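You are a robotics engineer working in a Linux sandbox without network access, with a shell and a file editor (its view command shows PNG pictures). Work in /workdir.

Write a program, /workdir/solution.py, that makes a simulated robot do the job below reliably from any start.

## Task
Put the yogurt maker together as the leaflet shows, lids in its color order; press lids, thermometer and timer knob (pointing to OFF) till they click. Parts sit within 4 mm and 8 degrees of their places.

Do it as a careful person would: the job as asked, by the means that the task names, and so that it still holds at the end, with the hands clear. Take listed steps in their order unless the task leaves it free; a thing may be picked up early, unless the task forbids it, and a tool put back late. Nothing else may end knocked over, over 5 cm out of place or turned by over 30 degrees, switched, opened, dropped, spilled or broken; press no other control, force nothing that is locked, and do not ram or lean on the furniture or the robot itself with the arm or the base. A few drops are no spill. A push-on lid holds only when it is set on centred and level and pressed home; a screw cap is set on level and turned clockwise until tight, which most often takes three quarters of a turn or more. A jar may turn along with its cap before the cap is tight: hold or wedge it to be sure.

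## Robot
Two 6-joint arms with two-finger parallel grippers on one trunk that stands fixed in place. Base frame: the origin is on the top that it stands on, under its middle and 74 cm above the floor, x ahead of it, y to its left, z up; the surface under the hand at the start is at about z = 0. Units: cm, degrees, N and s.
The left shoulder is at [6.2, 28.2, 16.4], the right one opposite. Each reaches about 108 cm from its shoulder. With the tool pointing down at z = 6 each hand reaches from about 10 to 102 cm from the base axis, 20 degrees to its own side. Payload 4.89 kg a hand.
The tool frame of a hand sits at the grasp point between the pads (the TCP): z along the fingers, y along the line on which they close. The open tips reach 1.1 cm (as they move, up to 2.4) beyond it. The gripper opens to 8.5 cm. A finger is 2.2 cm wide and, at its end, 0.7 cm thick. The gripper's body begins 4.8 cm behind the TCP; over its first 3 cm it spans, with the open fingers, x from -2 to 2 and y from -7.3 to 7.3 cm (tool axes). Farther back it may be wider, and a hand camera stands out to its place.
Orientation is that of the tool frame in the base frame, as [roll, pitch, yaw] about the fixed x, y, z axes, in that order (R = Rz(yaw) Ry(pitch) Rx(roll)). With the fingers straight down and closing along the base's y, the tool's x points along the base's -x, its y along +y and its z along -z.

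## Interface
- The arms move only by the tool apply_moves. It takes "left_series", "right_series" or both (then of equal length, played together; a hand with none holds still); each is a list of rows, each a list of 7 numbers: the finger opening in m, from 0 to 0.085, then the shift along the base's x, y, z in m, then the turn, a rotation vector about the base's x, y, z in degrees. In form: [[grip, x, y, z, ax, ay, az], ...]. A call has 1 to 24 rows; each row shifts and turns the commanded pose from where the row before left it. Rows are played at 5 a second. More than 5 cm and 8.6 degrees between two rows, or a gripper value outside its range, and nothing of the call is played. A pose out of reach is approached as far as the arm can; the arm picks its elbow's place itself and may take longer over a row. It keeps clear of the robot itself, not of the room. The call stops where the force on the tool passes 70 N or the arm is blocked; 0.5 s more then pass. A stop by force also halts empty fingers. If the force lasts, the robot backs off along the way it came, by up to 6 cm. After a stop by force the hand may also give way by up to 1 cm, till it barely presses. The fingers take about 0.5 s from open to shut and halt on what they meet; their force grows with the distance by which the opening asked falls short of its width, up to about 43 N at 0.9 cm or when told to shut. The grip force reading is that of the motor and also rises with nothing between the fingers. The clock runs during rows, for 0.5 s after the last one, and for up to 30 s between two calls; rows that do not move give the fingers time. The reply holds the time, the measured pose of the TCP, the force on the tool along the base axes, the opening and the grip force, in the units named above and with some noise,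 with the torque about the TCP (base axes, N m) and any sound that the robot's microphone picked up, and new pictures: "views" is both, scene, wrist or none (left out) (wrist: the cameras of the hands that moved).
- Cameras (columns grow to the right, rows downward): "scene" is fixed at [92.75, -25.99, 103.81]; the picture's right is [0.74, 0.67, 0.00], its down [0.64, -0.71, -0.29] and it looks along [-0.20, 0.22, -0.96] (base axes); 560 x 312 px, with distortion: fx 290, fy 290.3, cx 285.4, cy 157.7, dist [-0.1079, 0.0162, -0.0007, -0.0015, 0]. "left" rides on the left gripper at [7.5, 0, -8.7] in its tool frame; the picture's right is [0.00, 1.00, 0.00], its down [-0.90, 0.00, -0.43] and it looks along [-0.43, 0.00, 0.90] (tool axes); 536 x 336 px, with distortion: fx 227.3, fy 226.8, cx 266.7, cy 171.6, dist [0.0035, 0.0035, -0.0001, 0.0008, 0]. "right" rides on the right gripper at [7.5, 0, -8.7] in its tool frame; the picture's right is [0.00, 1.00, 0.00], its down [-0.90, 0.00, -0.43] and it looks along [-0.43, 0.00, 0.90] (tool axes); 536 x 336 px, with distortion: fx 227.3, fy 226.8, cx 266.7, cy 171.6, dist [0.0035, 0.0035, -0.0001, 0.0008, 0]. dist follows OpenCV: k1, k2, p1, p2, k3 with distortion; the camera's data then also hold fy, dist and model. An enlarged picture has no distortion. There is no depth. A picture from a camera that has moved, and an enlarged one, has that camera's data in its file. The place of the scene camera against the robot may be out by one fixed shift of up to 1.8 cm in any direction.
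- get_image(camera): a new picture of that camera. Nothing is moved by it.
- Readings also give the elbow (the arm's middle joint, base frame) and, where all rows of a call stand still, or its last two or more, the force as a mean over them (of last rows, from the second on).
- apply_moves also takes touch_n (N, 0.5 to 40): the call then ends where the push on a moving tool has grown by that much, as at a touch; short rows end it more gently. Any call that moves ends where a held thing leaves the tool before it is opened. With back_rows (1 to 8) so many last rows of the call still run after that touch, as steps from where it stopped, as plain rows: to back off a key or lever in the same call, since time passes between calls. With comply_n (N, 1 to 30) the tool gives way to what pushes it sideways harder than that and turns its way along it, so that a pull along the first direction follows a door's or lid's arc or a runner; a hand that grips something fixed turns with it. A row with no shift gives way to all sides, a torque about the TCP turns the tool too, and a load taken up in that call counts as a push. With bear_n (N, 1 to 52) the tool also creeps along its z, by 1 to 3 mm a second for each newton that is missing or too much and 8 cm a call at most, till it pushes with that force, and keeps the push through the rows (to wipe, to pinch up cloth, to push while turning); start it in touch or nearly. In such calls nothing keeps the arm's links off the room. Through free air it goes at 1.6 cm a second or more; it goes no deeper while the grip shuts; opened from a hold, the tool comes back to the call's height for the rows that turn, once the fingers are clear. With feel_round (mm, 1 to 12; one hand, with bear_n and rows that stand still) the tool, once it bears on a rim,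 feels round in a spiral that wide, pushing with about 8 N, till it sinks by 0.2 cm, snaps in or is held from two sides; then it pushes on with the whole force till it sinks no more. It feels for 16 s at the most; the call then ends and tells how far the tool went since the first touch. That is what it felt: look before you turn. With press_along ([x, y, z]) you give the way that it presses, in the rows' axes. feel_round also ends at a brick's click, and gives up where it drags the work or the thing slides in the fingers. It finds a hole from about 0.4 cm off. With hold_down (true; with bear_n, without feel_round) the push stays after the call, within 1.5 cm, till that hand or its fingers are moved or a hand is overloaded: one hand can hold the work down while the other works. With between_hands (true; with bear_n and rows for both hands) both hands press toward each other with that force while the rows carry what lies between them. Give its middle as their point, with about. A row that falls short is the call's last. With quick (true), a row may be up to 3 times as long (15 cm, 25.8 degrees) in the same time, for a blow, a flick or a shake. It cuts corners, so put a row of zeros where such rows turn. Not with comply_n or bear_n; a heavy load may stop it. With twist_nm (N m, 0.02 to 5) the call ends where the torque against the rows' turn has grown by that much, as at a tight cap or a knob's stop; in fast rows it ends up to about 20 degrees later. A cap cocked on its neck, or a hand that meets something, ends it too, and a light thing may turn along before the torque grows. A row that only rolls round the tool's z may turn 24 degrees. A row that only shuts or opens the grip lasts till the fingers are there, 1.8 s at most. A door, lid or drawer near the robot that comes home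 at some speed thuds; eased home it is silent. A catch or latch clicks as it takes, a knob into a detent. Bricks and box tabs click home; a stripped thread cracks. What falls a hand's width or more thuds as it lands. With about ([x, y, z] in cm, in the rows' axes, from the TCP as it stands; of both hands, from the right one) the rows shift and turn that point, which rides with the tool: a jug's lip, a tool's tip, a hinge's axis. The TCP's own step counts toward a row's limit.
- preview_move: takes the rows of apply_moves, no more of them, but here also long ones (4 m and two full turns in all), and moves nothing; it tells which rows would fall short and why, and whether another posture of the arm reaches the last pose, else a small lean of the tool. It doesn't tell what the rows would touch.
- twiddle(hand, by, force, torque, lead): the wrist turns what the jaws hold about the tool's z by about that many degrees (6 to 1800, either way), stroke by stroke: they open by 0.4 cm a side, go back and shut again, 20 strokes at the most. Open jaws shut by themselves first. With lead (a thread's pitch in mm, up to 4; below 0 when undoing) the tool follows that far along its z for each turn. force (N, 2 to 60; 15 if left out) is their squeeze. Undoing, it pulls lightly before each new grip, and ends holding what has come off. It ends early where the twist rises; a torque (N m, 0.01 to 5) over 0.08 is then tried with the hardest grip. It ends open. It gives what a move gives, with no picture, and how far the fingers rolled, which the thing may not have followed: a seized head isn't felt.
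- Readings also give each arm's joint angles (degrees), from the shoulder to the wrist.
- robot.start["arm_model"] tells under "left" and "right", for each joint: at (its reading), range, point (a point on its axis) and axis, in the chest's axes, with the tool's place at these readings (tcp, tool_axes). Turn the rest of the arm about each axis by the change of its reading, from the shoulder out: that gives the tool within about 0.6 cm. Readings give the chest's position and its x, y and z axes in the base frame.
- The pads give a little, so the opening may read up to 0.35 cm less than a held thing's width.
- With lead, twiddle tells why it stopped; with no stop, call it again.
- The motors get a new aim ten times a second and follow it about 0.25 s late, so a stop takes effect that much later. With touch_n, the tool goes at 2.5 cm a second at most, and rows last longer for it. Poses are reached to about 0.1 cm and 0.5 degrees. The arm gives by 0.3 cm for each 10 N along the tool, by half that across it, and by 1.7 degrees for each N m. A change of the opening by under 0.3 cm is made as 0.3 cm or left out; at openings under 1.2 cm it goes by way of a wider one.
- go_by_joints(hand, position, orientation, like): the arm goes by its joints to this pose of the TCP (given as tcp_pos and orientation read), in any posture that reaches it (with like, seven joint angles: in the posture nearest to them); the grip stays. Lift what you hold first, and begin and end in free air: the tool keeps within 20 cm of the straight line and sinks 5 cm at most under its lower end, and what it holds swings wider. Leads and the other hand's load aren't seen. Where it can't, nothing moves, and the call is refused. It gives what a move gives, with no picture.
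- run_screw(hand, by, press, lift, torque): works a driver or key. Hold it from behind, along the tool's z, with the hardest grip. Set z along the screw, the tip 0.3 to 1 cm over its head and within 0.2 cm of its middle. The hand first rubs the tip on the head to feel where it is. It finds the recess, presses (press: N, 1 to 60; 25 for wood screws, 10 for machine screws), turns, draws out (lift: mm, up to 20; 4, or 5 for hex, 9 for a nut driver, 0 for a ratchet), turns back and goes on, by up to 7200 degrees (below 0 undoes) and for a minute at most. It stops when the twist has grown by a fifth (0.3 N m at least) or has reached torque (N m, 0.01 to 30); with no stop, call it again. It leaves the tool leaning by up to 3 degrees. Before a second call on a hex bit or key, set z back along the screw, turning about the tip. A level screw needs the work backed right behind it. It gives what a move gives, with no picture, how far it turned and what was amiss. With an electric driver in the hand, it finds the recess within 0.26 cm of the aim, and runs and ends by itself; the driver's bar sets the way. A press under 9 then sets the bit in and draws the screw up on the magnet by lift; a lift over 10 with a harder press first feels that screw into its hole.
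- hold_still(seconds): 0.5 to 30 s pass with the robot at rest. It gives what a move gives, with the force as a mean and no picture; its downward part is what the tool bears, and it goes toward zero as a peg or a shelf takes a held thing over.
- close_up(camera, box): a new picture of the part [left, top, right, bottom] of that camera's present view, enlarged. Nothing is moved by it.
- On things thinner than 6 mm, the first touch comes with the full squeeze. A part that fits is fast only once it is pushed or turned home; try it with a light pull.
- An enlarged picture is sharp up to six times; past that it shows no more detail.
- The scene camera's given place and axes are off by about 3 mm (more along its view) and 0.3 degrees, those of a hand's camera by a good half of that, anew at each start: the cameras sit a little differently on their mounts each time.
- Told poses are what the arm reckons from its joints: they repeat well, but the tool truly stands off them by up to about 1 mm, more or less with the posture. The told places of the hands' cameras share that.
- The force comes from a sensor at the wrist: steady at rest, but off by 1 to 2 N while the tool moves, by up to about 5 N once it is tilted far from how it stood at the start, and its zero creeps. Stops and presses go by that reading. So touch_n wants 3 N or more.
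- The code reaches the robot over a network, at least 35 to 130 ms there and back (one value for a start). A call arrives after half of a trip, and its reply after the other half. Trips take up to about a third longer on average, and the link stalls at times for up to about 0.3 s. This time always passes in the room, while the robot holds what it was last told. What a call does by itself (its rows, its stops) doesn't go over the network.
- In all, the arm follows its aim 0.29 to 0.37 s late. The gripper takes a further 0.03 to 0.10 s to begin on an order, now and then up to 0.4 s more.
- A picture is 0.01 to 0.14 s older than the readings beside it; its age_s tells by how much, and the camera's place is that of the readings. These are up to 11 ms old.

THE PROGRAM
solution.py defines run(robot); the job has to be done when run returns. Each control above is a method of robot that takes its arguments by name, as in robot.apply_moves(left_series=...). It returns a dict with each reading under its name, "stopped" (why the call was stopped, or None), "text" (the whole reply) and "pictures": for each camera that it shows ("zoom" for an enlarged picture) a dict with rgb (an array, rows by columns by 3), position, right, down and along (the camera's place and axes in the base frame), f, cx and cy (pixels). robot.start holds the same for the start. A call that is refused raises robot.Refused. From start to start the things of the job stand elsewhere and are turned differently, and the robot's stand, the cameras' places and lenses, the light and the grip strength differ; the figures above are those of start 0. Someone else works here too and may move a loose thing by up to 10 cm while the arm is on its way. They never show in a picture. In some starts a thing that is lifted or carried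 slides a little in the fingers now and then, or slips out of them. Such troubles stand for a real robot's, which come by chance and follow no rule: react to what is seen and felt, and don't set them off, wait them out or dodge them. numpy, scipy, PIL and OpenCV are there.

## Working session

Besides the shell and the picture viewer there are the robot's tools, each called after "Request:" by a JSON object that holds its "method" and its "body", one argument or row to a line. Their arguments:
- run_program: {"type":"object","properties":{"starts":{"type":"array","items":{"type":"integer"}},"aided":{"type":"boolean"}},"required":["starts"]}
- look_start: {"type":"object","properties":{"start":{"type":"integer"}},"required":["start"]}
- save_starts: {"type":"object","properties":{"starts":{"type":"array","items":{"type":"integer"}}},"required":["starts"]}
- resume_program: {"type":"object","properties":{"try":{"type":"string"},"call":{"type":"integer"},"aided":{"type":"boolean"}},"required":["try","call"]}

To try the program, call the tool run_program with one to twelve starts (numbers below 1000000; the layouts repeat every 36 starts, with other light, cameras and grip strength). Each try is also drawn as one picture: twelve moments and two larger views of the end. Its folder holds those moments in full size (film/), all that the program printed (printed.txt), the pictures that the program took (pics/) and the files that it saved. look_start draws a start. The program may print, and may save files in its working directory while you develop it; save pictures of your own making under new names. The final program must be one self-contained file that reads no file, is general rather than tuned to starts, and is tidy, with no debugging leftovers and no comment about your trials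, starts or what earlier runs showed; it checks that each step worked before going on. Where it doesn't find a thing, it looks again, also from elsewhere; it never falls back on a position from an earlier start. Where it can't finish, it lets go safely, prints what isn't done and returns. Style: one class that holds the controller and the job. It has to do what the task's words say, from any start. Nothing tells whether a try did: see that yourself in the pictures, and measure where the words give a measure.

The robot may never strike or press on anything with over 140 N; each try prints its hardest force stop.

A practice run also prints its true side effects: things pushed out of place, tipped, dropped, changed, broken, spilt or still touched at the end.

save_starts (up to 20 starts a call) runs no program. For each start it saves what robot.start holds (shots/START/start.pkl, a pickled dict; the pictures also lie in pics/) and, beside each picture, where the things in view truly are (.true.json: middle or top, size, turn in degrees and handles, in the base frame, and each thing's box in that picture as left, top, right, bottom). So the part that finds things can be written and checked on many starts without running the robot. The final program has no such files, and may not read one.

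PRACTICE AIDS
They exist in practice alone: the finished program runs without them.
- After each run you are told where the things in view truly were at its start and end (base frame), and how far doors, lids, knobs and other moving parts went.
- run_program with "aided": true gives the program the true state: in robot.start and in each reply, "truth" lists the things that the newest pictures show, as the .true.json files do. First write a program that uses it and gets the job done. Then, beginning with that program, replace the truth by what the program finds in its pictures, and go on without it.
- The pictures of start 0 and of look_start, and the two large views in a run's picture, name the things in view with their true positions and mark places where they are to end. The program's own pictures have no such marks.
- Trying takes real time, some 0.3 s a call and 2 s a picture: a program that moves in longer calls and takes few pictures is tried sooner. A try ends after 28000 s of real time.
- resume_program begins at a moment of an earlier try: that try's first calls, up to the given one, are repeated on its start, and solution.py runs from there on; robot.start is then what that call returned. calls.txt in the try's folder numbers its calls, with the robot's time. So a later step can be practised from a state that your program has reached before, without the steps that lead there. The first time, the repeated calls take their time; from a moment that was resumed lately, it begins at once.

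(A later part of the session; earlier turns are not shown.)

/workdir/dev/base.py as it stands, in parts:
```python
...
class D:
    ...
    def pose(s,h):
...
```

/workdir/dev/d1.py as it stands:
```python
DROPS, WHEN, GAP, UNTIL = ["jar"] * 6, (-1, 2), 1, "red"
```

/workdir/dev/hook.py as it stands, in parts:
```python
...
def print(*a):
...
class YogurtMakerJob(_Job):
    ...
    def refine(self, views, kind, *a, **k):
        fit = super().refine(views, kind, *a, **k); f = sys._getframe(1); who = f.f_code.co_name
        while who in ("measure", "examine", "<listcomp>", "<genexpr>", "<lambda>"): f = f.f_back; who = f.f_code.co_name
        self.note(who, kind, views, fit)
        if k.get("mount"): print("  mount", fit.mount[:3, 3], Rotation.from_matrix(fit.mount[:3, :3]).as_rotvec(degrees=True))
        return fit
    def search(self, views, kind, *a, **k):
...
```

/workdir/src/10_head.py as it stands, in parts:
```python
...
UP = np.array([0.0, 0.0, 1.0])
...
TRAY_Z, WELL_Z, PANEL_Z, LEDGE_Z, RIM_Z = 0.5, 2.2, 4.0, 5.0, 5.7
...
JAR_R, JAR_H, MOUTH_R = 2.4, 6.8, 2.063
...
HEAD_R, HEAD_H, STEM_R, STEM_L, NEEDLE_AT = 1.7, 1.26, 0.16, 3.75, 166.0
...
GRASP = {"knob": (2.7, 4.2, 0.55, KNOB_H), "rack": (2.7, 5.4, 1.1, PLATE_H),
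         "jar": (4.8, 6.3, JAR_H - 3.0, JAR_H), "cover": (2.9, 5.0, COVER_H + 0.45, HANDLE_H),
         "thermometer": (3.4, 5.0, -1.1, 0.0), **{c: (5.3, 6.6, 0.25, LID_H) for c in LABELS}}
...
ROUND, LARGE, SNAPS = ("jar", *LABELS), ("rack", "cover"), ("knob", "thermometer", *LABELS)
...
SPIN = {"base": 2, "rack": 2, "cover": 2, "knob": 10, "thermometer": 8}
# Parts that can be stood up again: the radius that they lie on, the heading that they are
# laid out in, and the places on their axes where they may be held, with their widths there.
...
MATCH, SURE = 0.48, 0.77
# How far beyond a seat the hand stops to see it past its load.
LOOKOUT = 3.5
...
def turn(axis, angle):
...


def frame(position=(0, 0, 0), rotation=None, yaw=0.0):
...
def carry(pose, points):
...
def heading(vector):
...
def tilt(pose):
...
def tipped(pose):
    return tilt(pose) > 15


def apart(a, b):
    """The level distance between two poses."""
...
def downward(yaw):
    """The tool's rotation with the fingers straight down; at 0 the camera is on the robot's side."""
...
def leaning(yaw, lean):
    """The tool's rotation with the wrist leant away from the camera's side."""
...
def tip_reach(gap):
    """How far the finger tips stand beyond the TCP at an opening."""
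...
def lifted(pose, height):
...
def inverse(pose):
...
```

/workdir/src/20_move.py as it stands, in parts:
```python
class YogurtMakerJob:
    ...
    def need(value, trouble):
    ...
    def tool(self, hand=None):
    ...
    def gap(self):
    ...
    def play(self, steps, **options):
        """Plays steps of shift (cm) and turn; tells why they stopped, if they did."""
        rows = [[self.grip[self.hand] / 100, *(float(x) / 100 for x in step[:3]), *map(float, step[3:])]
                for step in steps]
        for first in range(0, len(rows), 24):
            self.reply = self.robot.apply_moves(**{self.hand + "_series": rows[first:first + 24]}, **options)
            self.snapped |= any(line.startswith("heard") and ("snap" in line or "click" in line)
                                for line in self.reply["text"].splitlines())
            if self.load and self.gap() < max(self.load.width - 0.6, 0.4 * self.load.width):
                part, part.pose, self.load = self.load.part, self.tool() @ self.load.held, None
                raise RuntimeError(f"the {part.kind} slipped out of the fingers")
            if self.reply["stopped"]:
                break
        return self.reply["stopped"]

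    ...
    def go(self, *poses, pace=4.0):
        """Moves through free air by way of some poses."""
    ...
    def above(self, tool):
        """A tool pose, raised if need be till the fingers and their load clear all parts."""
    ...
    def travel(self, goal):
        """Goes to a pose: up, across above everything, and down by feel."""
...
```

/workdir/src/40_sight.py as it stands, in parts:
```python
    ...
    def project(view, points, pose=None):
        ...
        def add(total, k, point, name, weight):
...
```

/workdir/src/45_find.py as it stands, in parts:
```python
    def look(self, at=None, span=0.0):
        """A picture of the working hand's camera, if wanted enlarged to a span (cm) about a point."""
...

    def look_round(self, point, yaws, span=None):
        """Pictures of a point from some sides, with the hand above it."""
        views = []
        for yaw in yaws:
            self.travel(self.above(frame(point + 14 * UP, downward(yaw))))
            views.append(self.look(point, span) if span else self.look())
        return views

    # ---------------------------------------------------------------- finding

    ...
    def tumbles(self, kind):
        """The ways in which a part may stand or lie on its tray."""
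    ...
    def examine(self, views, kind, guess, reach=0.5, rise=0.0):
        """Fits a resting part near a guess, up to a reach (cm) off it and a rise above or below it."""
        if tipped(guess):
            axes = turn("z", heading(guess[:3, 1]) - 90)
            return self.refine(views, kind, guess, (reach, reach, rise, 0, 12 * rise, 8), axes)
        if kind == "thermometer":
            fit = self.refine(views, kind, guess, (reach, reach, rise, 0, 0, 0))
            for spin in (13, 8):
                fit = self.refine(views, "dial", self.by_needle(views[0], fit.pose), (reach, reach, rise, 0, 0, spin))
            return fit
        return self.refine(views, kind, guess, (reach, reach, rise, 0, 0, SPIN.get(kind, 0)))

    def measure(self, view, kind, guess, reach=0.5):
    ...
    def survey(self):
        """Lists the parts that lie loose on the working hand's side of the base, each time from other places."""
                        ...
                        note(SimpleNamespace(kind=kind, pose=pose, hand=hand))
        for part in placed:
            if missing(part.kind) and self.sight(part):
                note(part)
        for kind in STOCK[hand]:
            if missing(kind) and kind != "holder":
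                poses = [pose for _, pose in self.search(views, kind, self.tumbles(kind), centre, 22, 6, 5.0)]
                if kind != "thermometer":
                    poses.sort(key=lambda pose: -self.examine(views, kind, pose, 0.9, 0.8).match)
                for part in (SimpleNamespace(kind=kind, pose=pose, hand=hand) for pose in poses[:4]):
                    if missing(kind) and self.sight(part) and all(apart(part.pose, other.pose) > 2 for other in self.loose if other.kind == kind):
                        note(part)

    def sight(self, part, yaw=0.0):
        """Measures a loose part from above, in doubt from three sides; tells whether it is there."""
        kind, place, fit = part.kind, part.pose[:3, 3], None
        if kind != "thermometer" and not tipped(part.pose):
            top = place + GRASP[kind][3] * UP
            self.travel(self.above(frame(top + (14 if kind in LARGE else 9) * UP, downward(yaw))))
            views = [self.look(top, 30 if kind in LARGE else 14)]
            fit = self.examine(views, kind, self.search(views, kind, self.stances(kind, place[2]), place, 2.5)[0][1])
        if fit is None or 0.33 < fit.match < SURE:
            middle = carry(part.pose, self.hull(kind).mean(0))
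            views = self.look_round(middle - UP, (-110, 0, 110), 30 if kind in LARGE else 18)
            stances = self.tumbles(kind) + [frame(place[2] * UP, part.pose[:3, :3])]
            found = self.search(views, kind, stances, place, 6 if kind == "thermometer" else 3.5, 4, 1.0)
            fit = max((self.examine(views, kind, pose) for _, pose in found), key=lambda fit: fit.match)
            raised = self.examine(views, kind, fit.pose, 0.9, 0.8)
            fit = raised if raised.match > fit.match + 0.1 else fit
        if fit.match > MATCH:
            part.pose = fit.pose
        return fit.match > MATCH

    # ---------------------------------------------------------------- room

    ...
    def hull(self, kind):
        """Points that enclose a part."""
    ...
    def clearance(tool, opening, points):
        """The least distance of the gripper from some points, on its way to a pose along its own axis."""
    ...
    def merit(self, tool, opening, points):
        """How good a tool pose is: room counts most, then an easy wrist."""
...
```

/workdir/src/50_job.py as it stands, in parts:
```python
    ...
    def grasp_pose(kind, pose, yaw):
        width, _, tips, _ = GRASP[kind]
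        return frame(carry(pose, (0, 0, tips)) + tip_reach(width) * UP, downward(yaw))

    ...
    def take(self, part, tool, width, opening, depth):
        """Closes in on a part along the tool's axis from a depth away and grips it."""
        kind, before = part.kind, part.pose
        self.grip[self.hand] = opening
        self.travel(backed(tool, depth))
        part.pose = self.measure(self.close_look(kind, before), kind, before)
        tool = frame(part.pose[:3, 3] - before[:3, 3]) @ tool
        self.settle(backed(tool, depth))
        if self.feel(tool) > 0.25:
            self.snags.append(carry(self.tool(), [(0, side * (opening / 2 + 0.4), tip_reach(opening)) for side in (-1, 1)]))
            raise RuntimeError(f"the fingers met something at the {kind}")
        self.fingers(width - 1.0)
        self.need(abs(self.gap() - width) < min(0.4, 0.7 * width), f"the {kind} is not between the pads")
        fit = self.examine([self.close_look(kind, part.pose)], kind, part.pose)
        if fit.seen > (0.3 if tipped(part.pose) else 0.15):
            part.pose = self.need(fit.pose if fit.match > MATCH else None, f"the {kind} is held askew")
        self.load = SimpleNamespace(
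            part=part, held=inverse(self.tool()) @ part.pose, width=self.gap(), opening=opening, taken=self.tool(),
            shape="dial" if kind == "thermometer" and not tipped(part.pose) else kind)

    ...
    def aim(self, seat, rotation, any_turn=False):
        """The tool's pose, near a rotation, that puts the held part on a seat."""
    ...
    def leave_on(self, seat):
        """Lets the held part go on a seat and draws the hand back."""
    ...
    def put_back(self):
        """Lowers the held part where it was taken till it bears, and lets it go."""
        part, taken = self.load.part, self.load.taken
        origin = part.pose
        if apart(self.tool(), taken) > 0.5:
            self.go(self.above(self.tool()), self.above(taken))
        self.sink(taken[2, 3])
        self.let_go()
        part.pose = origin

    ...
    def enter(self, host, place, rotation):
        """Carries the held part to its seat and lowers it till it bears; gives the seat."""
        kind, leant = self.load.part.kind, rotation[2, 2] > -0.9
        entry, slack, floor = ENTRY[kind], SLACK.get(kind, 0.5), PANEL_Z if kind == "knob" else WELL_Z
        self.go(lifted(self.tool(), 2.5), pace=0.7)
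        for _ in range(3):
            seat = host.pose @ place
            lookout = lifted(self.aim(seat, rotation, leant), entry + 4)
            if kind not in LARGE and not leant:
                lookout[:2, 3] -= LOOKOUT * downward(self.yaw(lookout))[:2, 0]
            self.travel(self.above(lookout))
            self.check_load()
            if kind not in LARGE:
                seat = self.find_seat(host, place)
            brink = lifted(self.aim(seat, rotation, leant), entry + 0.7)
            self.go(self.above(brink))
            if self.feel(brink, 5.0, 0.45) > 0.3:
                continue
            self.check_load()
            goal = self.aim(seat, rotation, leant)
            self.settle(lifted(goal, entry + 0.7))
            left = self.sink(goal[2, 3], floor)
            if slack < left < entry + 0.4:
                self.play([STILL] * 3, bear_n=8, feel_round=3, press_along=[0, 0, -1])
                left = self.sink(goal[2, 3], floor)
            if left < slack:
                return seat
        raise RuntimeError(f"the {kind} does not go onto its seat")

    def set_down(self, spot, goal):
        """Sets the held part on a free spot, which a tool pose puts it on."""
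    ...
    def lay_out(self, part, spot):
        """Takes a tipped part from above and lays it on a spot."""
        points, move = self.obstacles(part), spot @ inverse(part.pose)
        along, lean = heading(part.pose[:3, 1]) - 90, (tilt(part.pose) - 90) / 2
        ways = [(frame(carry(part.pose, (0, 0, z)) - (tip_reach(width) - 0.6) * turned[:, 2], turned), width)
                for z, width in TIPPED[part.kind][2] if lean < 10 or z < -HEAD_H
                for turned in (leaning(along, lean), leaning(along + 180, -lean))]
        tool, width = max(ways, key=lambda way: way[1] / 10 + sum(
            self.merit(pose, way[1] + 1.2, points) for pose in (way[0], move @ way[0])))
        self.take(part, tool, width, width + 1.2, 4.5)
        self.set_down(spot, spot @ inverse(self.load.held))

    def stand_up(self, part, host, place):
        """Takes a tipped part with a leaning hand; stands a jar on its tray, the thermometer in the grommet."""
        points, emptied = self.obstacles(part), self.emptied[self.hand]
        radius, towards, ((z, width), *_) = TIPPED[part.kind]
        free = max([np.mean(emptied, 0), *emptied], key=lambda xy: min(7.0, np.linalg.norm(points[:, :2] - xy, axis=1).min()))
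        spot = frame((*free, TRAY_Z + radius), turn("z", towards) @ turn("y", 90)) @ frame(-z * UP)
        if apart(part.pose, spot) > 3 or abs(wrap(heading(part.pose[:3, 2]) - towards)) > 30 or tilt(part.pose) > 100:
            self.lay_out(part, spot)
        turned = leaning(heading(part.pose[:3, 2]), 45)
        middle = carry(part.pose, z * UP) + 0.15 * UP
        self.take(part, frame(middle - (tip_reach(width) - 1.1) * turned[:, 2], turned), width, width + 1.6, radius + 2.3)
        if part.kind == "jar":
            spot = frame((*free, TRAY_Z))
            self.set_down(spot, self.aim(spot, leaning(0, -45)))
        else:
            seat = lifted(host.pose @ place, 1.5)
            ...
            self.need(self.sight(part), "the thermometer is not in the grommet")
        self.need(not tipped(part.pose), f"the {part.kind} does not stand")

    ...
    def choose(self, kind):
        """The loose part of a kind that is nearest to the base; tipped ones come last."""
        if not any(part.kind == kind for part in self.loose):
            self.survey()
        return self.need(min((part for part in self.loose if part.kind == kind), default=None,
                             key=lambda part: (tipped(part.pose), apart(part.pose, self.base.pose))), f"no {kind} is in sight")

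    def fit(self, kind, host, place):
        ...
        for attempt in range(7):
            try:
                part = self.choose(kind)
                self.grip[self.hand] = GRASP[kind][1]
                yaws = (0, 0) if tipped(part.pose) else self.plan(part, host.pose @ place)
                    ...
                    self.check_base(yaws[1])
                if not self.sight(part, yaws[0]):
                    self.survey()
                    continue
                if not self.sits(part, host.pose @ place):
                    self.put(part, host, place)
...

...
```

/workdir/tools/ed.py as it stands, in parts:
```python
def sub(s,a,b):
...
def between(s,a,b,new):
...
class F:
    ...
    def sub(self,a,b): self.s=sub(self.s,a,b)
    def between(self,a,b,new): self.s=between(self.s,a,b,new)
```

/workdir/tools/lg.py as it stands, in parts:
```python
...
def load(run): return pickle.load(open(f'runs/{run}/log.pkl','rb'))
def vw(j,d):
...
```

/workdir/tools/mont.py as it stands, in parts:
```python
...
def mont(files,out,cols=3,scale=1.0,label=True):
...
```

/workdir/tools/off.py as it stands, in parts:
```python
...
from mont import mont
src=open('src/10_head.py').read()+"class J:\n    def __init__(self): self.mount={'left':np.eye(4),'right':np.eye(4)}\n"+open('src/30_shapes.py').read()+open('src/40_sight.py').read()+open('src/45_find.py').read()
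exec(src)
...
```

View /workdir/runs/027_start22/film.png

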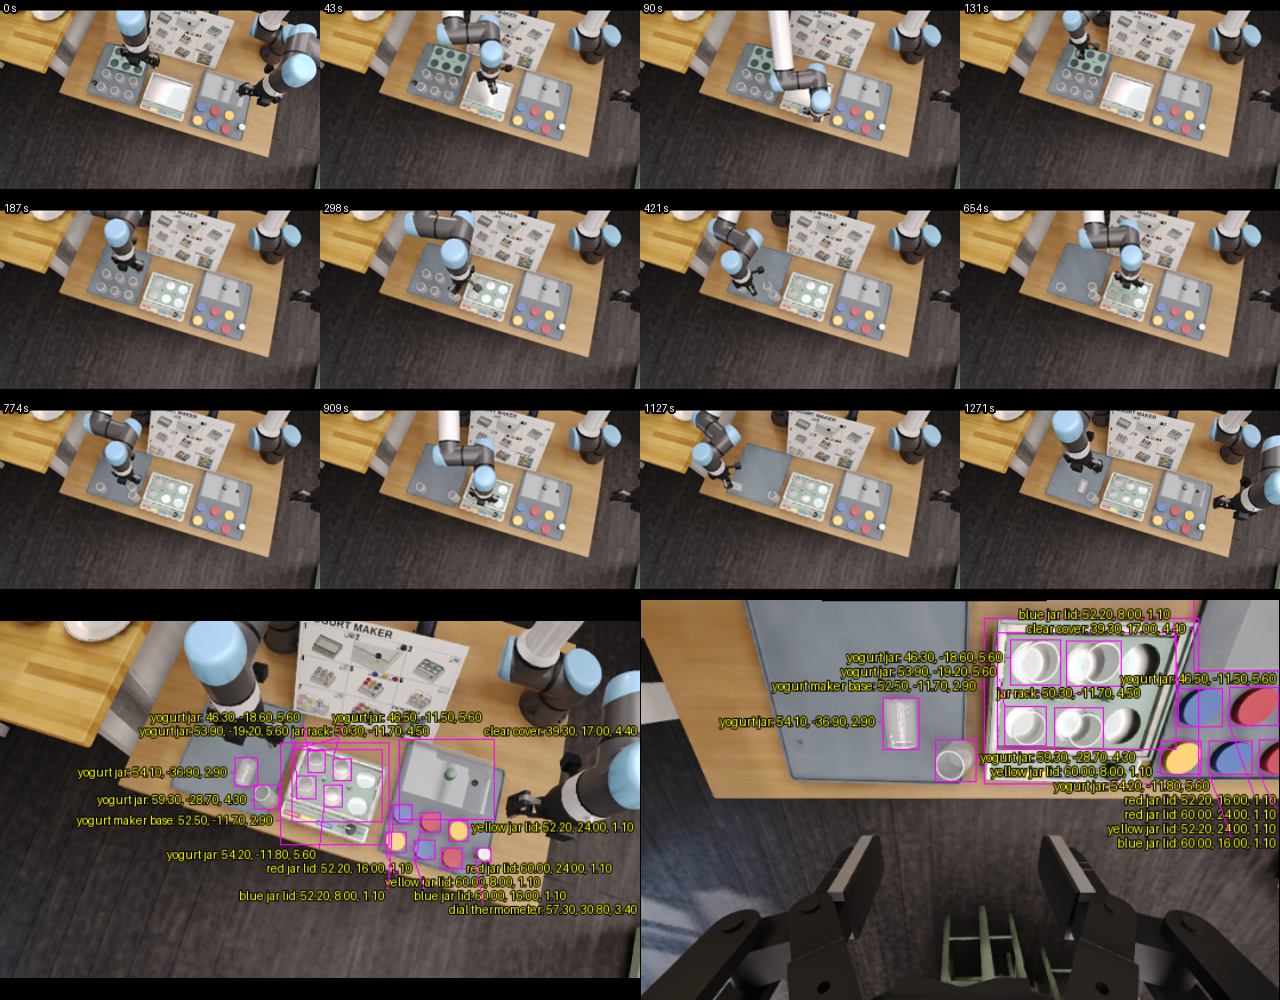

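```bash
cd /workdir && mkdir -p v/src_027 && cp src/*.py v/src_027/ && cat > /tmp/e1.py <<'EOF'
exec(open('tools/ed.py').read())
with F('src/10_head.py') as f:
    f.between('# Parts that can be stood up again', '# How far beyond a seat', '''# Parts that can be stood up again: the radius that they lie on, and the places on
# their axes where they may be held, with their widths there.
TIPPED = {"jar": (JAR_R, [(3.7, 2 * JAR_R)]),
          "thermometer": (HEAD_R, [(-0.6, 2 * HEAD_R), (-0.2, 2 * HEAD_R), (-2.8, 2 * STEM_R), (-3.6, 2 * STEM_R)])}
# The share of an outline that confirms a part, that proves it among look-alikes, and that leaves no doubt.
MATCH, PROOF, SURE = 0.48, 0.57, 0.77
''')
    f.sub('return tilt(pose) > 15', 'return tilt(pose) > 35')
with F('src/20_move.py') as f:
    f.sub('''                part, part.pose, self.load = self.load.part, self.tool() @ self.load.held, None
                raise RuntimeError(f"the {part.kind} slipped out of the fingers")''', '''                kind, self.load = self.load.part.kind, None
                raise RuntimeError(f"the {kind} slipped out of the fingers")''')
with F('src/45_find.py') as f:
    f.sub('''        return self.refine(views, kind, guess, (reach, reach, rise, 0, 0, SPIN.get(kind, 0)))
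''', '''        lean = 25 * rise * (kind not in LARGE)
        return self.refine(views, kind, guess, (reach, reach, rise, lean, lean, SPIN.get(kind, 0)))

    def explain(self, views, kind, guess):
        """Fits a part near a guess; as one that rests on something else only where that fits clearly better."""
        level = self.examine(views, kind, guess)
        raised = self.examine(views, kind, level.pose, 1.2, 0.8)
        return raised if raised.match > level.match + 0.1 else level
''')
    f.sub('''-self.examine(views, kind, pose, 0.9, 0.8).match)''', '''-self.explain(views, kind, pose).match)''')
    f.between('''        kind, place, fit = part.kind, part.pose[:3, 3], None''', '''    # ---------------------------------------------------------------- room''', '''        kind, place, fit = part.kind, part.pose[:3, 3], None
        reach = 10 if kind in LARGE else 6 if kind == "thermometer" else 3
        if kind != "thermometer" and tilt(part.pose) < 3:
            top = place + GRASP[kind][3] * UP
            self.travel(self.above(frame(top + (14 if kind in LARGE else 9) * UP, downward(yaw))))
            views = [self.look(top, 30 if kind in LARGE else 14)]
            fit = self.examine(views, kind, self.search(views, kind, self.stances(kind, place[2]), place, reach)[0][1])
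        if fit is None or fit.match < SURE:
            middle = carry(part.pose, self.hull(kind).mean(0))
            views = self.look_round(middle - UP, (-110, 0, 110), 30 if kind in LARGE else 18)
            stances = self.tumbles(kind) + self.stances(kind, place[2]) * (kind != "thermometer")
            found = self.search(views, kind, stances + [frame(place[2] * UP, part.pose[:3, :3])], place, reach, 4, 1.0)
            fit = max((self.explain(views, kind, pose) for _, pose in found), key=lambda fit: fit.match)
        if fit.match < (MATCH if kind == "thermometer" else PROOF):
            return False
        part.pose = fit.pose
        return True

''')
with F('src/50_job.py') as f:
    f.sub('''        width, _, tips, _ = GRASP[kind]
        return frame(carry(pose, (0, 0, tips)) + tip_reach(width) * UP, downward(yaw))''', '''        """The tool's pose on a part that stands upright or nearly so."""
        width, _, tips, _ = GRASP[kind]
        askew = Rotation.align_vectors([pose[:3, 2]], [UP])[0].as_matrix()
        return frame(carry(pose, (0, 0, tips + tip_reach(width))), askew @ downward(yaw))''')
    f.sub('''part=part, held=inverse(self.tool()) @ part.pose, width=self.gap(), opening=opening, taken=self.tool(),''',
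          '''part=part, origin=part.pose, held=inverse(self.tool()) @ part.pose, width=self.gap(), opening=opening,''')
    f.sub('''        part, taken = self.load.part, self.load.taken
        origin = part.pose
''', '''        part, origin = self.load.part, self.load.origin
        taken = origin @ inverse(self.load.held)
''')
    f.sub('''            self.go(self.above(brink))
''', '''            self.go(self.above(brink))
            self.load.part.pose = seat
''')
    f.sub('in TIPPED[part.kind][2] if lean', 'in TIPPED[part.kind][1] if lean')
    f.between('''        radius, towards, ((z, width), *_) = TIPPED[part.kind]''', '''        self.need(not tipped(part.pose), f"the {part.kind} does not stand")''', '''        radius, ((z, width), *_) = TIPPED[part.kind]
        free = max([np.mean(emptied, 0), *emptied], key=lambda xy: min(7.0, np.linalg.norm(points[:, :2] - xy, axis=1).min()))
        spot = frame((*free, TRAY_Z + radius), turn("z", 90) @ turn("y", 90)) @ frame(-z * UP)
        if apart(part.pose, spot) > 3 or abs(heading(part.pose[:3, 2]) - 90) > 30 or abs(tilt(part.pose) - 90) > 10:
            self.lay_out(part, spot)
        turned = leaning(heading(part.pose[:3, 2]), 45)
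        middle = carry(part.pose, z * UP) + 0.15 * UP
        self.take(part, frame(middle - (tip_reach(width) - 1.1) * turned[:, 2], turned), width, width + 1.6, radius + 2.3)
        seat, yaws = (frame((*free, TRAY_Z)), (30, 45, 60)) if part.kind == "jar" else (lifted(host.pose @ place, 1.5), np.arange(-150, 151, 30))
        rotation = max((leaning(yaw, -45) for yaw in yaws),
                       key=lambda r: self.merit(self.aim(seat, r, True), width + 1.6, points) + r[1, 0])
        if part.kind == "jar":
            self.set_down(seat, self.aim(seat, rotation))
        else:
            self.leave_on(self.enter(host, place, rotation))
            self.need(self.sight(part), "the thermometer is not in the grommet")
''')
    f.between('''        if not any(part.kind == kind for part in self.loose):
            self.survey()
        return self.need(min(''', '''        return self.need(min(''', '')
    f.sub('''                part = self.choose(kind)
''', '''                if attempt or not any(part.kind == kind for part in self.loose):
                    self.survey()
                part = self.choose(kind)
''')
    f.sub('''                if not self.sight(part, yaws[0]):
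                    self.survey()
                    continue
''', '''                self.need(self.sight(part, yaws[0]), f"the {kind} is not where it was")
''')
EOF
python3 /tmp/e1.py && sed -i 's/"<listcomp>", "<genexpr>"/"explain", "<listcomp>", "<genexpr>"/' dev/hook.py && ./build.sh && grep -n "def choose" -A6 src/50_job.py
cat > tools/t19.py <<'EOF'
exec(open('tools/lg.py').read().split("if __name__")[0])
j=J()
for run in ('027_start22','027_start20'):
  L=load(run); seen=set()
  for e in L:
    if e['kind']=='jar' and e['what']=='search-sight' and e['index'] not in seen and len(e['views'])==3:
        seen.add(e['index']); V=[vw(j,d) for d in e['views']]
        v=V[1]; place=np.array([*v.tool[:2,3],0.5]); t=time.time()
        found=j.search(V,'jar',j.tumbles('jar'),place,3.5,4,1.0)
        fits=[j.explain(V,'jar',p) for _,p in found]; f=max(fits,key=lambda f:f.match)
        c=carry(f.pose,(0,0,3.4)); T=min([t for t in e['views'][-1]['truth'] if 'yogurt jar' in t['name']],key=lambda t:np.linalg.norm(c-t['centre']))
        print(run[-2:],e['index'],f"m {f.match:.2f} s {f.seen:.2f} tilt {tilt(f.pose):.0f}/{T['tilt']} err {np.linalg.norm(c-T['centre']):.2f} at {c}",np.array([x.match for x in fits]),f"{time.time()-t:.1f}s",flush=True)
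EOF
timeout 550 python3 tools/t19.py
```

```text
1256 solution.py
243:    def choose(self, kind):
244-        """The loose part of a kind that is nearest to the base; tipped ones come last."""
245-        return self.need(min((part for part in self.loose if part.kind == kind), default=None,
246-                             key=lambda part: (tipped(part.pose), apart(part.pose, self.base.pose))), f"no {kind} is in sight")
247-
248-    def fit(self, kind, host, place):
249-        """Fits a part of a kind to a place on its host, and presses it home if it is one that clicks."""
22 46 m 0.44 s 1.00 tilt 90/17 err 6.67 at [ 59.27 -21.75   2.9 ] [0.44 0.41 0.39 0.43] 2.5s
22 52 m 0.53 s 1.00 tilt 84/17 err 7.38 at [ 59.22 -21.25   1.99] [0.43 0.53 0.39 0.39] 2.3s
22 56 m 0.32 s 1.00 tilt 90/0 err 5.30 at [ 59.47 -52.28   2.9 ] [0.32 0.32 0.32 0.31] 2.3s
22 60 m 0.93 s 1.00 tilt 17/17 err 0.08 at [ 57.85 -28.12   4.35] [0.93 0.26 0.26 0.26] 2.2s
22 63 m 0.31 s 1.00 tilt 87/0 err 15.57 at [ 32.03 -23.61   1.93] [0.23 0.31 0.21 0.2 ] 2.3s
22 80 m 0.92 s 1.00 tilt 16/17 err 0.06 at [ 57.87 -28.14   4.37] [0.92 0.24 0.24 0.25] 2.2s
22 83 m 0.21 s 0.79 tilt 90/0 err 9.35 at [ 66.25 -52.79   2.9 ] [0.11 0.21 0.19 0.08] 2.3s
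22 86 m 0.40 s 0.74 tilt 90/0 err 6.90 at [ 60.32 -19.51   2.9 ] [0.24 0.28 0.38 0.4 ] 2.3s
22 89 m 0.35 s 0.69 tilt 90/0 err 3.27 at [ 45.36 -20.18   2.9 ] [0.25 0.35 0.24 0.32] 2.2s
22 98 m 0.60 s 1.00 tilt 83/0 err 2.82 at [ 55.11 -19.63   3.09] [0.6  0.46 0.47 0.4 ] 2.0s
22 118 m 0.92 s 1.00 tilt 16/16 err 0.05 at [ 58.07 -28.18   4.37] [0.92 0.28 0.24 0.23] 2.2s
22 124 m 0.92 s 1.00 tilt 16/16 err 0.02 at [ 58.08 -28.21   4.4 ] [0.92 0.27 0.23 0.3 ] 2.1s
22 127 m 0.27 s 0.81 tilt 90/16 err 9.06 at [ 66.23 -32.12   2.9 ] [0.1  0.27 0.14 0.19] 2.2s
22 130 m 0.35 s 1.00 tilt 90/0 err 6.57 at [ 59.62 -53.66   2.9 ] [0.31 0.35 0.31 0.25] 2.3s
22 133 m 0.27 s 1.00 tilt 90/0 err 6.30 at [ 60.92 -53.11   2.9 ] [0.26 0.27 0.15 0.18] 2.3s
22 145 m 0.92 s 1.00 tilt 16/16 err 0.11 at [ 58.25 -28.28   4.35] [0.92 0.27 0.24 0.25] 2.3s
22 148 m 0.25 s 0.74 tilt 90/0 err 8.67 at [ 66.21 -52.15   2.9 ] [0.25 0.1  0.06 0.1 ] 2.4s
22 151 m 0.40 s 0.87 tilt 90/0 err 7.17 at [ 60.39 -20.63   2.9 ] [0.4  0.37 0.28 0.17] 2.5s
22 154 m 0.39 s 0.67 tilt 85/0 err 3.41 at [ 45.27 -20.37   2.87] [0.24 0.27 0.26 0.39] 2.4s
22 171 m 0.74 s 1.00 tilt 90/90 err 0.06 at [ 58.66 -50.86   2.9 ] [0.74 0.34 0.72 0.71] 2.3s
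22 176 m 0.94 s 1.00 tilt 15/15 err 0.12 at [ 58.45 -28.36   4.31] [0.94 0.25 0.22 0.27] 2.3s
22 181 m 0.70 s 1.00 tilt 90/90 err 0.05 at [ 58.68 -50.86   2.9 ] [0.7  0.34 0.7  0.7 ] 2.4s
22 184 m 0.35 s 1.00 tilt 90/0 err 7.54 at [ 60.75 -20.81   2.9 ] [0.35 0.29 0.19 0.27] 2.4s
22 187 m 0.32 s 0.68 tilt 90/0 err 22.66 at [ 26.61 -29.49   2.9 ] [0.27 0.32 0.26 0.28] 2.5s
22 191 m 0.93 s 1.00 tilt 15/15 err 0.11 at [ 58.46 -28.38   4.33] [0.93 0.28 0.22 0.27] 2.2s
22 195 m 0.71 s 1.00 tilt 90/90 err 0.07 at [ 58.64 -50.87   2.9 ] [0.71 0.35 0.29 0.71] 2.3s
22 200 m 0.71 s 1.00 tilt 89/90 err 0.06 at [ 53.26 -36.85   2.9 ] [0.69 0.7  0.71 0.39] 2.3s
22 204 m 0.71 s 1.00 tilt 90/90 err 0.13 at [ 53.4  -36.88   2.91] [0.71 0.71 0.7  0.71] 2.6s
22 208 m 0.72 s 1.00 tilt 89/90 err 0.07 at [ 53.64 -36.93   2.93] [0.71 0.72 0.71 0.72] 2.7s
22 212 m 0.77 s 1.00 tilt 89/90 err 0.03 at [ 53.68 -36.92   2.9 ] [0.71 0.71 0.76 0.77] 2.3s
20 57 m 0.63 s 1.00 tilt 0/0 err 0.02 at [ 66.92 -20.5    3.9 ] [0.63 0.14 0.13 0.14] 2.7s
20 67 m 0.61 s 1.00 tilt 0/0 err 0.02 at [ 66.92 -20.5    3.9 ] [0.61 0.15 0.14 0.14] 2.4s
20 70 m 0.26 s 0.65 tilt 90/0 err 2.99 at [ 76.69 -23.62   2.9 ] [0.15 0.26 0.14 0.16] 2.6s
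20 73 m 0.24 s 0.67 tilt 90/0 err 13.99 at [ 57.39 -10.29   2.9 ] [0.24 0.22 0.23 0.18] 2.8s
20 76 m 0.32 s 1.00 tilt 90/0 err 1.31 at [ 75.43 -37.76   2.9 ] [0.3  0.32 0.18 0.22] 2.5s
20 85 m 0.23 s 0.73 tilt 90/0 err 13.78 at [ 57.29 -10.68   2.9 ] [0.23 0.15 0.2  0.18] 2.4s
20 89 m 0.66 s 1.00 tilt 0/0 err 0.01 at [ 66.91 -20.5    3.9 ] [0.66 0.19 0.18 0.21] 2.3s
20 99 m 0.61 s 1.00 tilt 0/0 err 0.03 at [ 66.93 -20.5    3.9 ] [0.61 0.15 0.19 0.14] 2.7s
```

```bash
cd /workdir && cat > /tmp/e2.py <<'EOF'
exec(open('tools/ed.py').read())
with F('src/45_find.py') as f:
    f.between('''        kind, place, fit = part.kind, part.pose[:3, 3], None''', '''        if fit.match < (MATCH if kind''', '''        kind, guess, fit = part.kind, part.pose, None
        reach = 10 if kind in LARGE else 6 if kind == "thermometer" else 3.5
        if kind != "thermometer" and tilt(guess) < 3:
            top = carry(guess, GRASP[kind][3] * UP)
            self.travel(self.above(frame(top + (14 if kind in LARGE else 9) * UP, downward(yaw))))
            views = [self.look(top, 30 if kind in LARGE else 14)]
            fit = self.examine(views, kind, self.search(views, kind, self.stances(kind, guess[2, 3]), top, reach)[0][1])
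            guess = fit.pose if fit.match > MATCH else guess
        if fit is None or fit.match < SURE:
            views = self.look_round(carry(guess, self.hull(kind).mean(0)) - UP, 30 if kind in LARGE else 18)
            stances = self.tumbles(kind) + [frame(guess[2, 3] * UP, guess[:3, :3])]
            found = self.search(views, kind, stances, guess[:3, 3], reach, 4, 1.0)
            fit = max((self.explain(views, kind, pose) for _, pose in found), key=lambda fit: fit.match)
''')
    f.between('''    def look_round(self''', '''    # ---------------------------------------------------------------- finding''', '''    def look_round(self, point, span):
        """Pictures of a point from three sides, with the hand above it."""
        views = []
        for yaw in (-110, 0, 110):
            self.travel(self.above(frame(point + 14 * UP, downward(yaw))))
            views.append(self.look(point, span))
        return views

''')
with F('src/50_job.py') as f:
    f.sub('Rotation.align_vectors([pose[:3, 2]], [UP])[0].as_matrix()', 'Rotation.from_rotvec(np.cross(UP, pose[:3, 2])).as_matrix()')
    f.sub('''        free = max([np.mean(emptied, 0), *emptied], key=lambda xy: min(7.0, np.linalg.norm(points[:, :2] - xy, axis=1).min()))
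''', '''        free = max([np.mean(emptied, 0), *emptied], key=lambda xy: (
            min(7.0, np.linalg.norm(points[:, :2] - xy, axis=1).min())
            + min(1.0, self.clearance(frame((*xy, 3.0), leaning(90, 45)), 6.5, points))))
''')
EOF
python3 /tmp/e2.py && ./x.sh "dev/slip.py dev/d1.py" && python3 -c "import ast;ast.parse(open('solution.py').read())"
```

```text
(no output)
```

Request:
{"method": "run_program", "body": {
  "starts": [20,22],
  "aided": true
}}

```text
start 20: the program ran to its end; ended at 1348 s after 614 calls; force stops 0; side effects: none; picture: runs/029_start20/film.png
truly, at the start (base frame, cm): yogurt maker base middle [66.2, -1.9, 2.9], turned 88.0 degrees; jar rack middle [54.6, -29.1, 2.8], turned 89.0 degrees; yogurt jar middle [75.0, -37.1, 3.9], turned 89.0 degrees; yogurt jar middle [67.1, -37.1, 3.9], turned 89.0 degrees; yogurt jar middle [75.0, -29.2, 3.9], turned 89.0 degrees; yogurt jar middle [67.1, -29.2, 3.9], turned 89.0 degrees; yogurt jar middle [75.1, -21.3, 3.9], turned 89.0 degrees; yogurt jar middle [67.6, -20.2, 3.9], turned 8.0 degrees; clear cover middle [54.3, 27.0, 4.4], turned 90.0 degrees; red jar lid middle [67.2, 26.0, 1.1], turned 90.0 degrees; red jar lid middle [75.0, 34.0, 1.1], turned 90.0 degrees; yellow jar lid middle [75.0, 18.0, 1.1], turned 90.0 degrees; yellow jar lid middle [67.2, 34.0, 1.1], turned 90.0 degrees; blue jar lid middle [75.0, 26.0, 1.1], turned 90.0 degrees; blue jar lid middle [67.2, 18.0, 1.1], turned 90.0 degrees; dial thermometer middle [72.3, 40.8, 3.4], turned 90.0 degrees
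truly, at the end (base frame, cm): yogurt maker base middle [66.2, -1.9, 2.9], turned 88.0 degrees; jar rack middle [64.1, -1.8, 4.5], turned 88.0 degrees; yogurt jar middle [60.5, 5.6, 5.6], turned 44.0 degrees; yogurt jar middle [68.4, -42.4, 2.9], turned 15.0 degrees; yogurt jar middle [68.0, -1.9, 5.6], turned 76.0 degrees; yogurt jar middle [67.7, -9.1, 5.6], turned 90.0 degrees; yogurt jar middle [60.2, -1.6, 5.6], turned 29.0 degrees; yogurt jar middle [59.9, -8.8, 5.6], turned 23.0 degrees; clear cover middle [54.3, 27.0, 4.4], turned 90.0 degrees; red jar lid middle [67.2, 26.0, 1.1], turned 90.0 degrees; red jar lid middle [75.0, 34.0, 1.1], turned 90.0 degrees; yellow jar lid middle [75.0, 18.0, 1.1], turned 90.0 degrees; yellow jar lid middle [67.2, 34.0, 1.1], turned 90.0 degrees; blue jar lid middle [75.0, 26.0, 1.1], turned 90.0 degrees; blue jar lid middle [67.2, 18.0, 1.1], turned 90.0 degrees; dial thermometer middle [72.3, 40.8, 3.4], turned 90.0 degrees
STAGED drop of jar c90
Trying again: the jar slipped out of the fingers
HEARD c132 222.1 ['heard: thud']
STAGED drop of jar c132
Trying again: the jar slipped out of the fingers
NOT SIGHTED jar c147
NOT SIGHTED jar c154
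NOT SIGHTED jar c161
NOT SIGHTED jar c168
HEARD c199 366.5 ['heard: thud']
STAGED drop of jar c199
Trying again: the jar slipped out of the fingers
HEARD c250 455.4 ['heard: thud']
STAGED drop of jar c250
Trying again: the jar slipped out of the fingers
STAGED drop of jar c296
Trying again: the jar slipped out of the fingers
NOT SIGHTED jar c311
NOT SIGHTED jar c318
NOT SIGHTED jar c325
NOT SIGHTED jar c332
NOT SIGHTED jar c373
NOT SIGHTED jar c380
NOT SIGHTED jar c387
NOT SIGHTED jar c394
Trying again: no jar is in sight
NOT SIGHTED jar c409
NOT SIGHTED jar c416
NOT SIGHTED jar c423
NOT SIGHTED jar c430
Trying again: no jar is in sight
NOT SIGHTED jar c445
NOT SIGHTED jar c452
NOT SIGHTED jar c459
NOT SIGHTED jar c466
Trying again: no jar is in sight
NOT SIGHTED jar c481
NOT SIGHTED jar c488
NOT SIGHTED jar c495
NOT SIGHTED jar c502
Trying again: no jar is in sight
NOT SIGHTED jar c517
NOT SIGHTED jar c524
NOT SIGHTED jar c531
NOT SIGHTED jar c538
Trying again: no jar is in sight
NOT SIGHTED jar c553
NOT SIGHTED jar c560
NOT SIGHTED jar c567
NOT SIGHTED jar c574
Trying again: no jar is in sight
NOT SIGHTED jar c589
NOT SIGHTED jar c596
NOT SIGHTED jar c603
NOT SIGHTED jar c610
Trying again: no jar is in sight
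Not finished: gave up on the jar. Not fitted: jar, cover, red, red, yellow, yellow, blue, blue, thermometer.

start 22: the program ran to its end; ended at 1175 s after 585 calls; force stops 0; side effects: none; picture: runs/029_start22/film.png
truly, at the start (base frame, cm): yogurt maker base middle [52.5, -11.8, 2.9], turned 89.0 degrees; jar rack middle [38.3, -39.5, 2.8], turned 91.0 degrees; yogurt jar middle [58.8, -47.1, 3.9], turned 91.0 degrees; yogurt jar middle [50.9, -47.2, 3.9], turned 91.0 degrees; yogurt jar middle [58.7, -39.2, 3.9], turned 91.0 degrees; yogurt jar middle [50.8, -39.3, 3.9], turned 91.0 degrees; yogurt jar middle [58.6, -31.3, 3.9], turned 91.0 degrees; yogurt jar middle [50.7, -31.4, 3.9], turned 91.0 degrees; clear cover middle [39.3, 17.0, 4.4], turned 90.0 degrees; red jar lid middle [52.2, 16.0, 1.1], turned 90.0 degrees; red jar lid middle [60.0, 24.0, 1.1], turned 90.0 degrees; yellow jar lid middle [60.0, 8.0, 1.1], turned 90.0 degrees; yellow jar lid middle [52.2, 24.0, 1.1], turned 90.0 degrees; blue jar lid middle [60.0, 16.0, 1.1], turned 90.0 degrees; blue jar lid middle [52.2, 8.0, 1.1], turned 90.0 degrees; dial thermometer middle [57.3, 30.8, 3.4], turned 90.0 degrees
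truly, at the end (base frame, cm): yogurt maker base middle [52.5, -11.7, 2.9], turned 89.0 degrees; jar rack middle [50.4, -11.6, 4.5], turned -91.0 degrees; yogurt jar middle [46.6, -4.4, 5.6], turned 46.0 degrees; yogurt jar middle [54.5, -4.5, 5.6], turned 115.0 degrees; yogurt jar middle [54.5, -11.6, 5.6], turned 105.0 degrees; yogurt jar middle [46.5, -11.5, 5.6], turned 134.0 degrees; yogurt jar middle [54.1, -18.9, 5.6], turned 93.0 degrees; yogurt jar middle [46.4, -18.7, 5.6], turned 96.0 degrees; clear cover middle [39.3, 17.0, 4.4], turned 90.0 degrees; red jar lid middle [52.2, 16.0, 1.1], turned 90.0 degrees; red jar lid middle [60.0, 24.0, 1.1], turned 90.0 degrees; yellow jar lid middle [60.0, 8.0, 1.1], turned 90.0 degrees; yellow jar lid middle [52.2, 24.0, 1.1], turned 90.0 degrees; blue jar lid middle [60.0, 16.0, 1.1], turned 90.0 degrees; blue jar lid middle [52.2, 8.0, 1.1], turned 90.0 degrees; dial thermometer middle [57.3, 30.8, 3.4], turned 90.0 degrees
SLID rack c75 [ 0.15  0.02 -0.  ] [-0.   -0.   -0.03] gap 2.67
STAGED drop of jar c95
Trying again: the jar slipped out of the fingers
HEARD c141 240.9 ['heard: thud']
STAGED drop of jar c141
Trying again: the jar slipped out of the fingers
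HEARD c197 347.9 ['heard: thud']
STAGED drop of jar c197
Trying again: the jar slipped out of the fingers
Trying again: the jar is not where it was
HEARD c255 445.0 ['heard: thud']
STAGED drop of jar c255
Trying again: the jar slipped out of the fingers
HEARD c300 519.5 ['heard: thud']
STAGED drop of jar c300
Trying again: the jar slipped out of the fingers
HEARD c389 709.2 ['heard: thud']
STAGED drop of jar c389
Trying again: the jar slipped out of the fingers
NOT SIGHTED jar c404
NOT SIGHTED jar c411
NOT SIGHTED jar c418
NOT SIGHTED jar c425
Trying again: no jar is in sight
NOT SIGHTED jar c440
NOT SIGHTED jar c447
NOT SIGHTED jar c454
NOT SIGHTED jar c461
Trying again: no jar is in sight
NOT SIGHTED jar c476
NOT SIGHTED jar c483
NOT SIGHTED jar c490
NOT SIGHTED jar c497
Trying again: no jar is in sight
SLID jar c571 [0.09 0.02 0.61] [ 0.  0. -0.] gap 4.65
Not finished: practice ends here. Not fitted: cover, red, red, yellow, yellow, blue, blue, thermometer.
```

```bash
cd /workdir && cat > tools/t20.py <<'EOF'
exec(open('tools/lg.py').read().split("if __name__")[0])
j=J(); SETS=[]
for run in ('029_start20','029_start22','027_start22'):
  L=load(run); last={}
  for e in L:
    if e['kind']=='jar' and e['what']=='search-survey': last[e['index']]=e
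  for i,e in last.items():
    T=[t for t in (e['views'][-1]['truth'] or []) if 'yogurt jar' in t['name'] and t['tilt']>60]
    if T: SETS.append((run,i,e,T))
if __name__=='__main__':
  ims=[]
  for run,i,e,T in SETS:
    print(run,i,[(t['centre'],t['yaw']) for t in T],[np.round(x['pose'][:2,3],0).tolist()+[round(x['match'],2)] for x in load(run) if x['index']==i and x['what']=='search-survey'][-6:])
  for run,i,e,T in SETS[:1]+SETS[2:5]+SETS[-6:-4]:
    for d in e['views']:
        v=vw(j,d); im=(v.rgb[:,:,::-1]*(0.6+0.4*v.free[...,None])).astype(np.uint8).copy()
        for t in T: cv2.circle(im,tuple(j.project(v,np.array(t['centre'])).astype(int)),40,(0,255,255),1)
        ims.append(im)
  mont(ims,'v/a.png',3,1.0)
EOF
python3 tools/t20.py; python3 tools/leaf.py runs/029_*
```

```text
029_start20 93 [([68.4, -42.4, 2.9], 15.0)] [[75.0, -45.0, 0.36], [80.0, -31.0, 0.29], [80.0, -45.0, 0.27], [70.0, -44.0, 0.26], [52.0, -47.0, 0.25], [88.0, -35.0, 0.24]]
029_start20 117 [([68.4, -42.4, 2.9], 15.0)] [[85.0, -17.0, 0.31], [85.0, -46.0, 0.29], [51.0, -17.0, 0.28], [78.0, -18.0, 0.26], [55.0, -48.0, 0.24], [69.0, -47.0, 0.24]]
029_start20 131 [([68.4, -42.4, 2.9], 15.0)] [[82.0, -12.0, 0.49], [80.0, -16.0, 0.36], [67.0, -39.0, 0.29], [46.0, -31.0, 0.29], [87.0, -40.0, 0.26], [77.0, -12.0, 0.24]]
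029_start20 145 [([68.4, -42.4, 2.9], 15.0)] [[90.0, -34.0, 0.28], [47.0, -12.0, 0.27], [52.0, -16.0, 0.25], [83.0, -33.0, 0.25], [89.0, -54.0, 0.25], [67.0, -39.0, 0.23]]
029_start20 159 [([68.4, -42.4, 2.9], 15.0)] [[87.0, -44.0, 0.3], [78.0, -16.0, 0.3], [51.0, -16.0, 0.28], [86.0, -19.0, 0.27], [75.0, -47.0, 0.26], [73.0, -18.0, 0.26]]
029_start20 173 [([68.4, -42.4, 2.9], 15.0)] [[83.0, -10.0, 0.41], [78.0, -14.0, 0.34], [67.0, -39.0, 0.29], [73.0, -17.0, 0.24], [82.0, -15.0, 0.24], [46.0, -32.0, 0.24]]
029_start20 187 [([68.4, -42.4, 2.9], 15.0)] [[90.0, -35.0, 0.31], [49.0, -15.0, 0.28], [84.0, -34.0, 0.28], [89.0, -54.0, 0.25], [67.0, -39.0, 0.24], [78.0, -29.0, 0.23]]
029_start20 201 [([68.4, -42.4, 2.9], 15.0)] [[88.0, -45.0, 0.3], [78.0, -16.0, 0.29], [50.0, -16.0, 0.29], [87.0, -19.0, 0.29], [75.0, -48.0, 0.26], [47.0, -24.0, 0.24]]
029_start22 90 [([52.0, -52.5, 2.9], 11.0)] [[52.0, -49.0, 0.38], [65.0, -30.0, 0.37], [74.0, -56.0, 0.31], [68.0, -56.0, 0.31], [32.0, -28.0, 0.3], [70.0, -28.0, 0.28]]
029_start22 115 [([54.6, -28.3, 3.3], 169.0)] [[69.0, -20.0, 0.53], [56.0, -20.0, 0.41], [66.0, -27.0, 0.39], [62.0, -24.0, 0.36], [54.0, -32.0, 0.36], [48.0, -62.0, 0.28]]
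029_start22 129 [([54.6, -28.3, 3.3], 169.0)] [[54.0, -32.0, 0.32], [34.0, -23.0, 0.3], [68.0, -42.0, 0.3], [41.0, -57.0, 0.25], [75.0, -44.0, 0.24], [71.0, -61.0, 0.23]]
029_start22 143 [([54.9, -28.4, 3.3], 169.0)] [[55.0, -32.0, 0.42], [75.0, -56.0, 0.35], [37.0, -27.0, 0.34], [72.0, -28.0, 0.3], [61.0, -30.0, 0.29], [70.0, -55.0, 0.28]]
029_start22 157 [([55.3, -28.5, 3.3], 169.0)] [[55.0, -32.0, 0.39], [69.0, -21.0, 0.38], [66.0, -27.0, 0.37], [61.0, -31.0, 0.27], [61.0, -24.0, 0.25], [74.0, -49.0, 0.25]]
027_start22 168 [([58.7, -50.9, 2.9], -175.0)] [[59.0, -48.0, 0.49], [69.0, -22.0, 0.45], [65.0, -28.0, 0.42], [59.0, -61.0, 0.3], [47.0, -61.0, 0.3], [64.0, -22.0, 0.26]]
027_start22 178 [([58.7, -50.9, 2.9], -175.0)] [[59.0, -48.0, 0.59], [59.0, -29.0, 0.34], [37.0, -26.0, 0.33], [33.0, -22.0, 0.31], [68.0, -42.0, 0.28], [66.0, -27.0, 0.25]]
029_start20 0.0 - 0.1 0.9 0.2 0.1 0.3 - 0.4 0.2 0.2 0.1
029_start22 0.0 3.0 1.7 1.9 1.9 2.2 1.9 1.7 1.8 1.9 2.4 2.5
```

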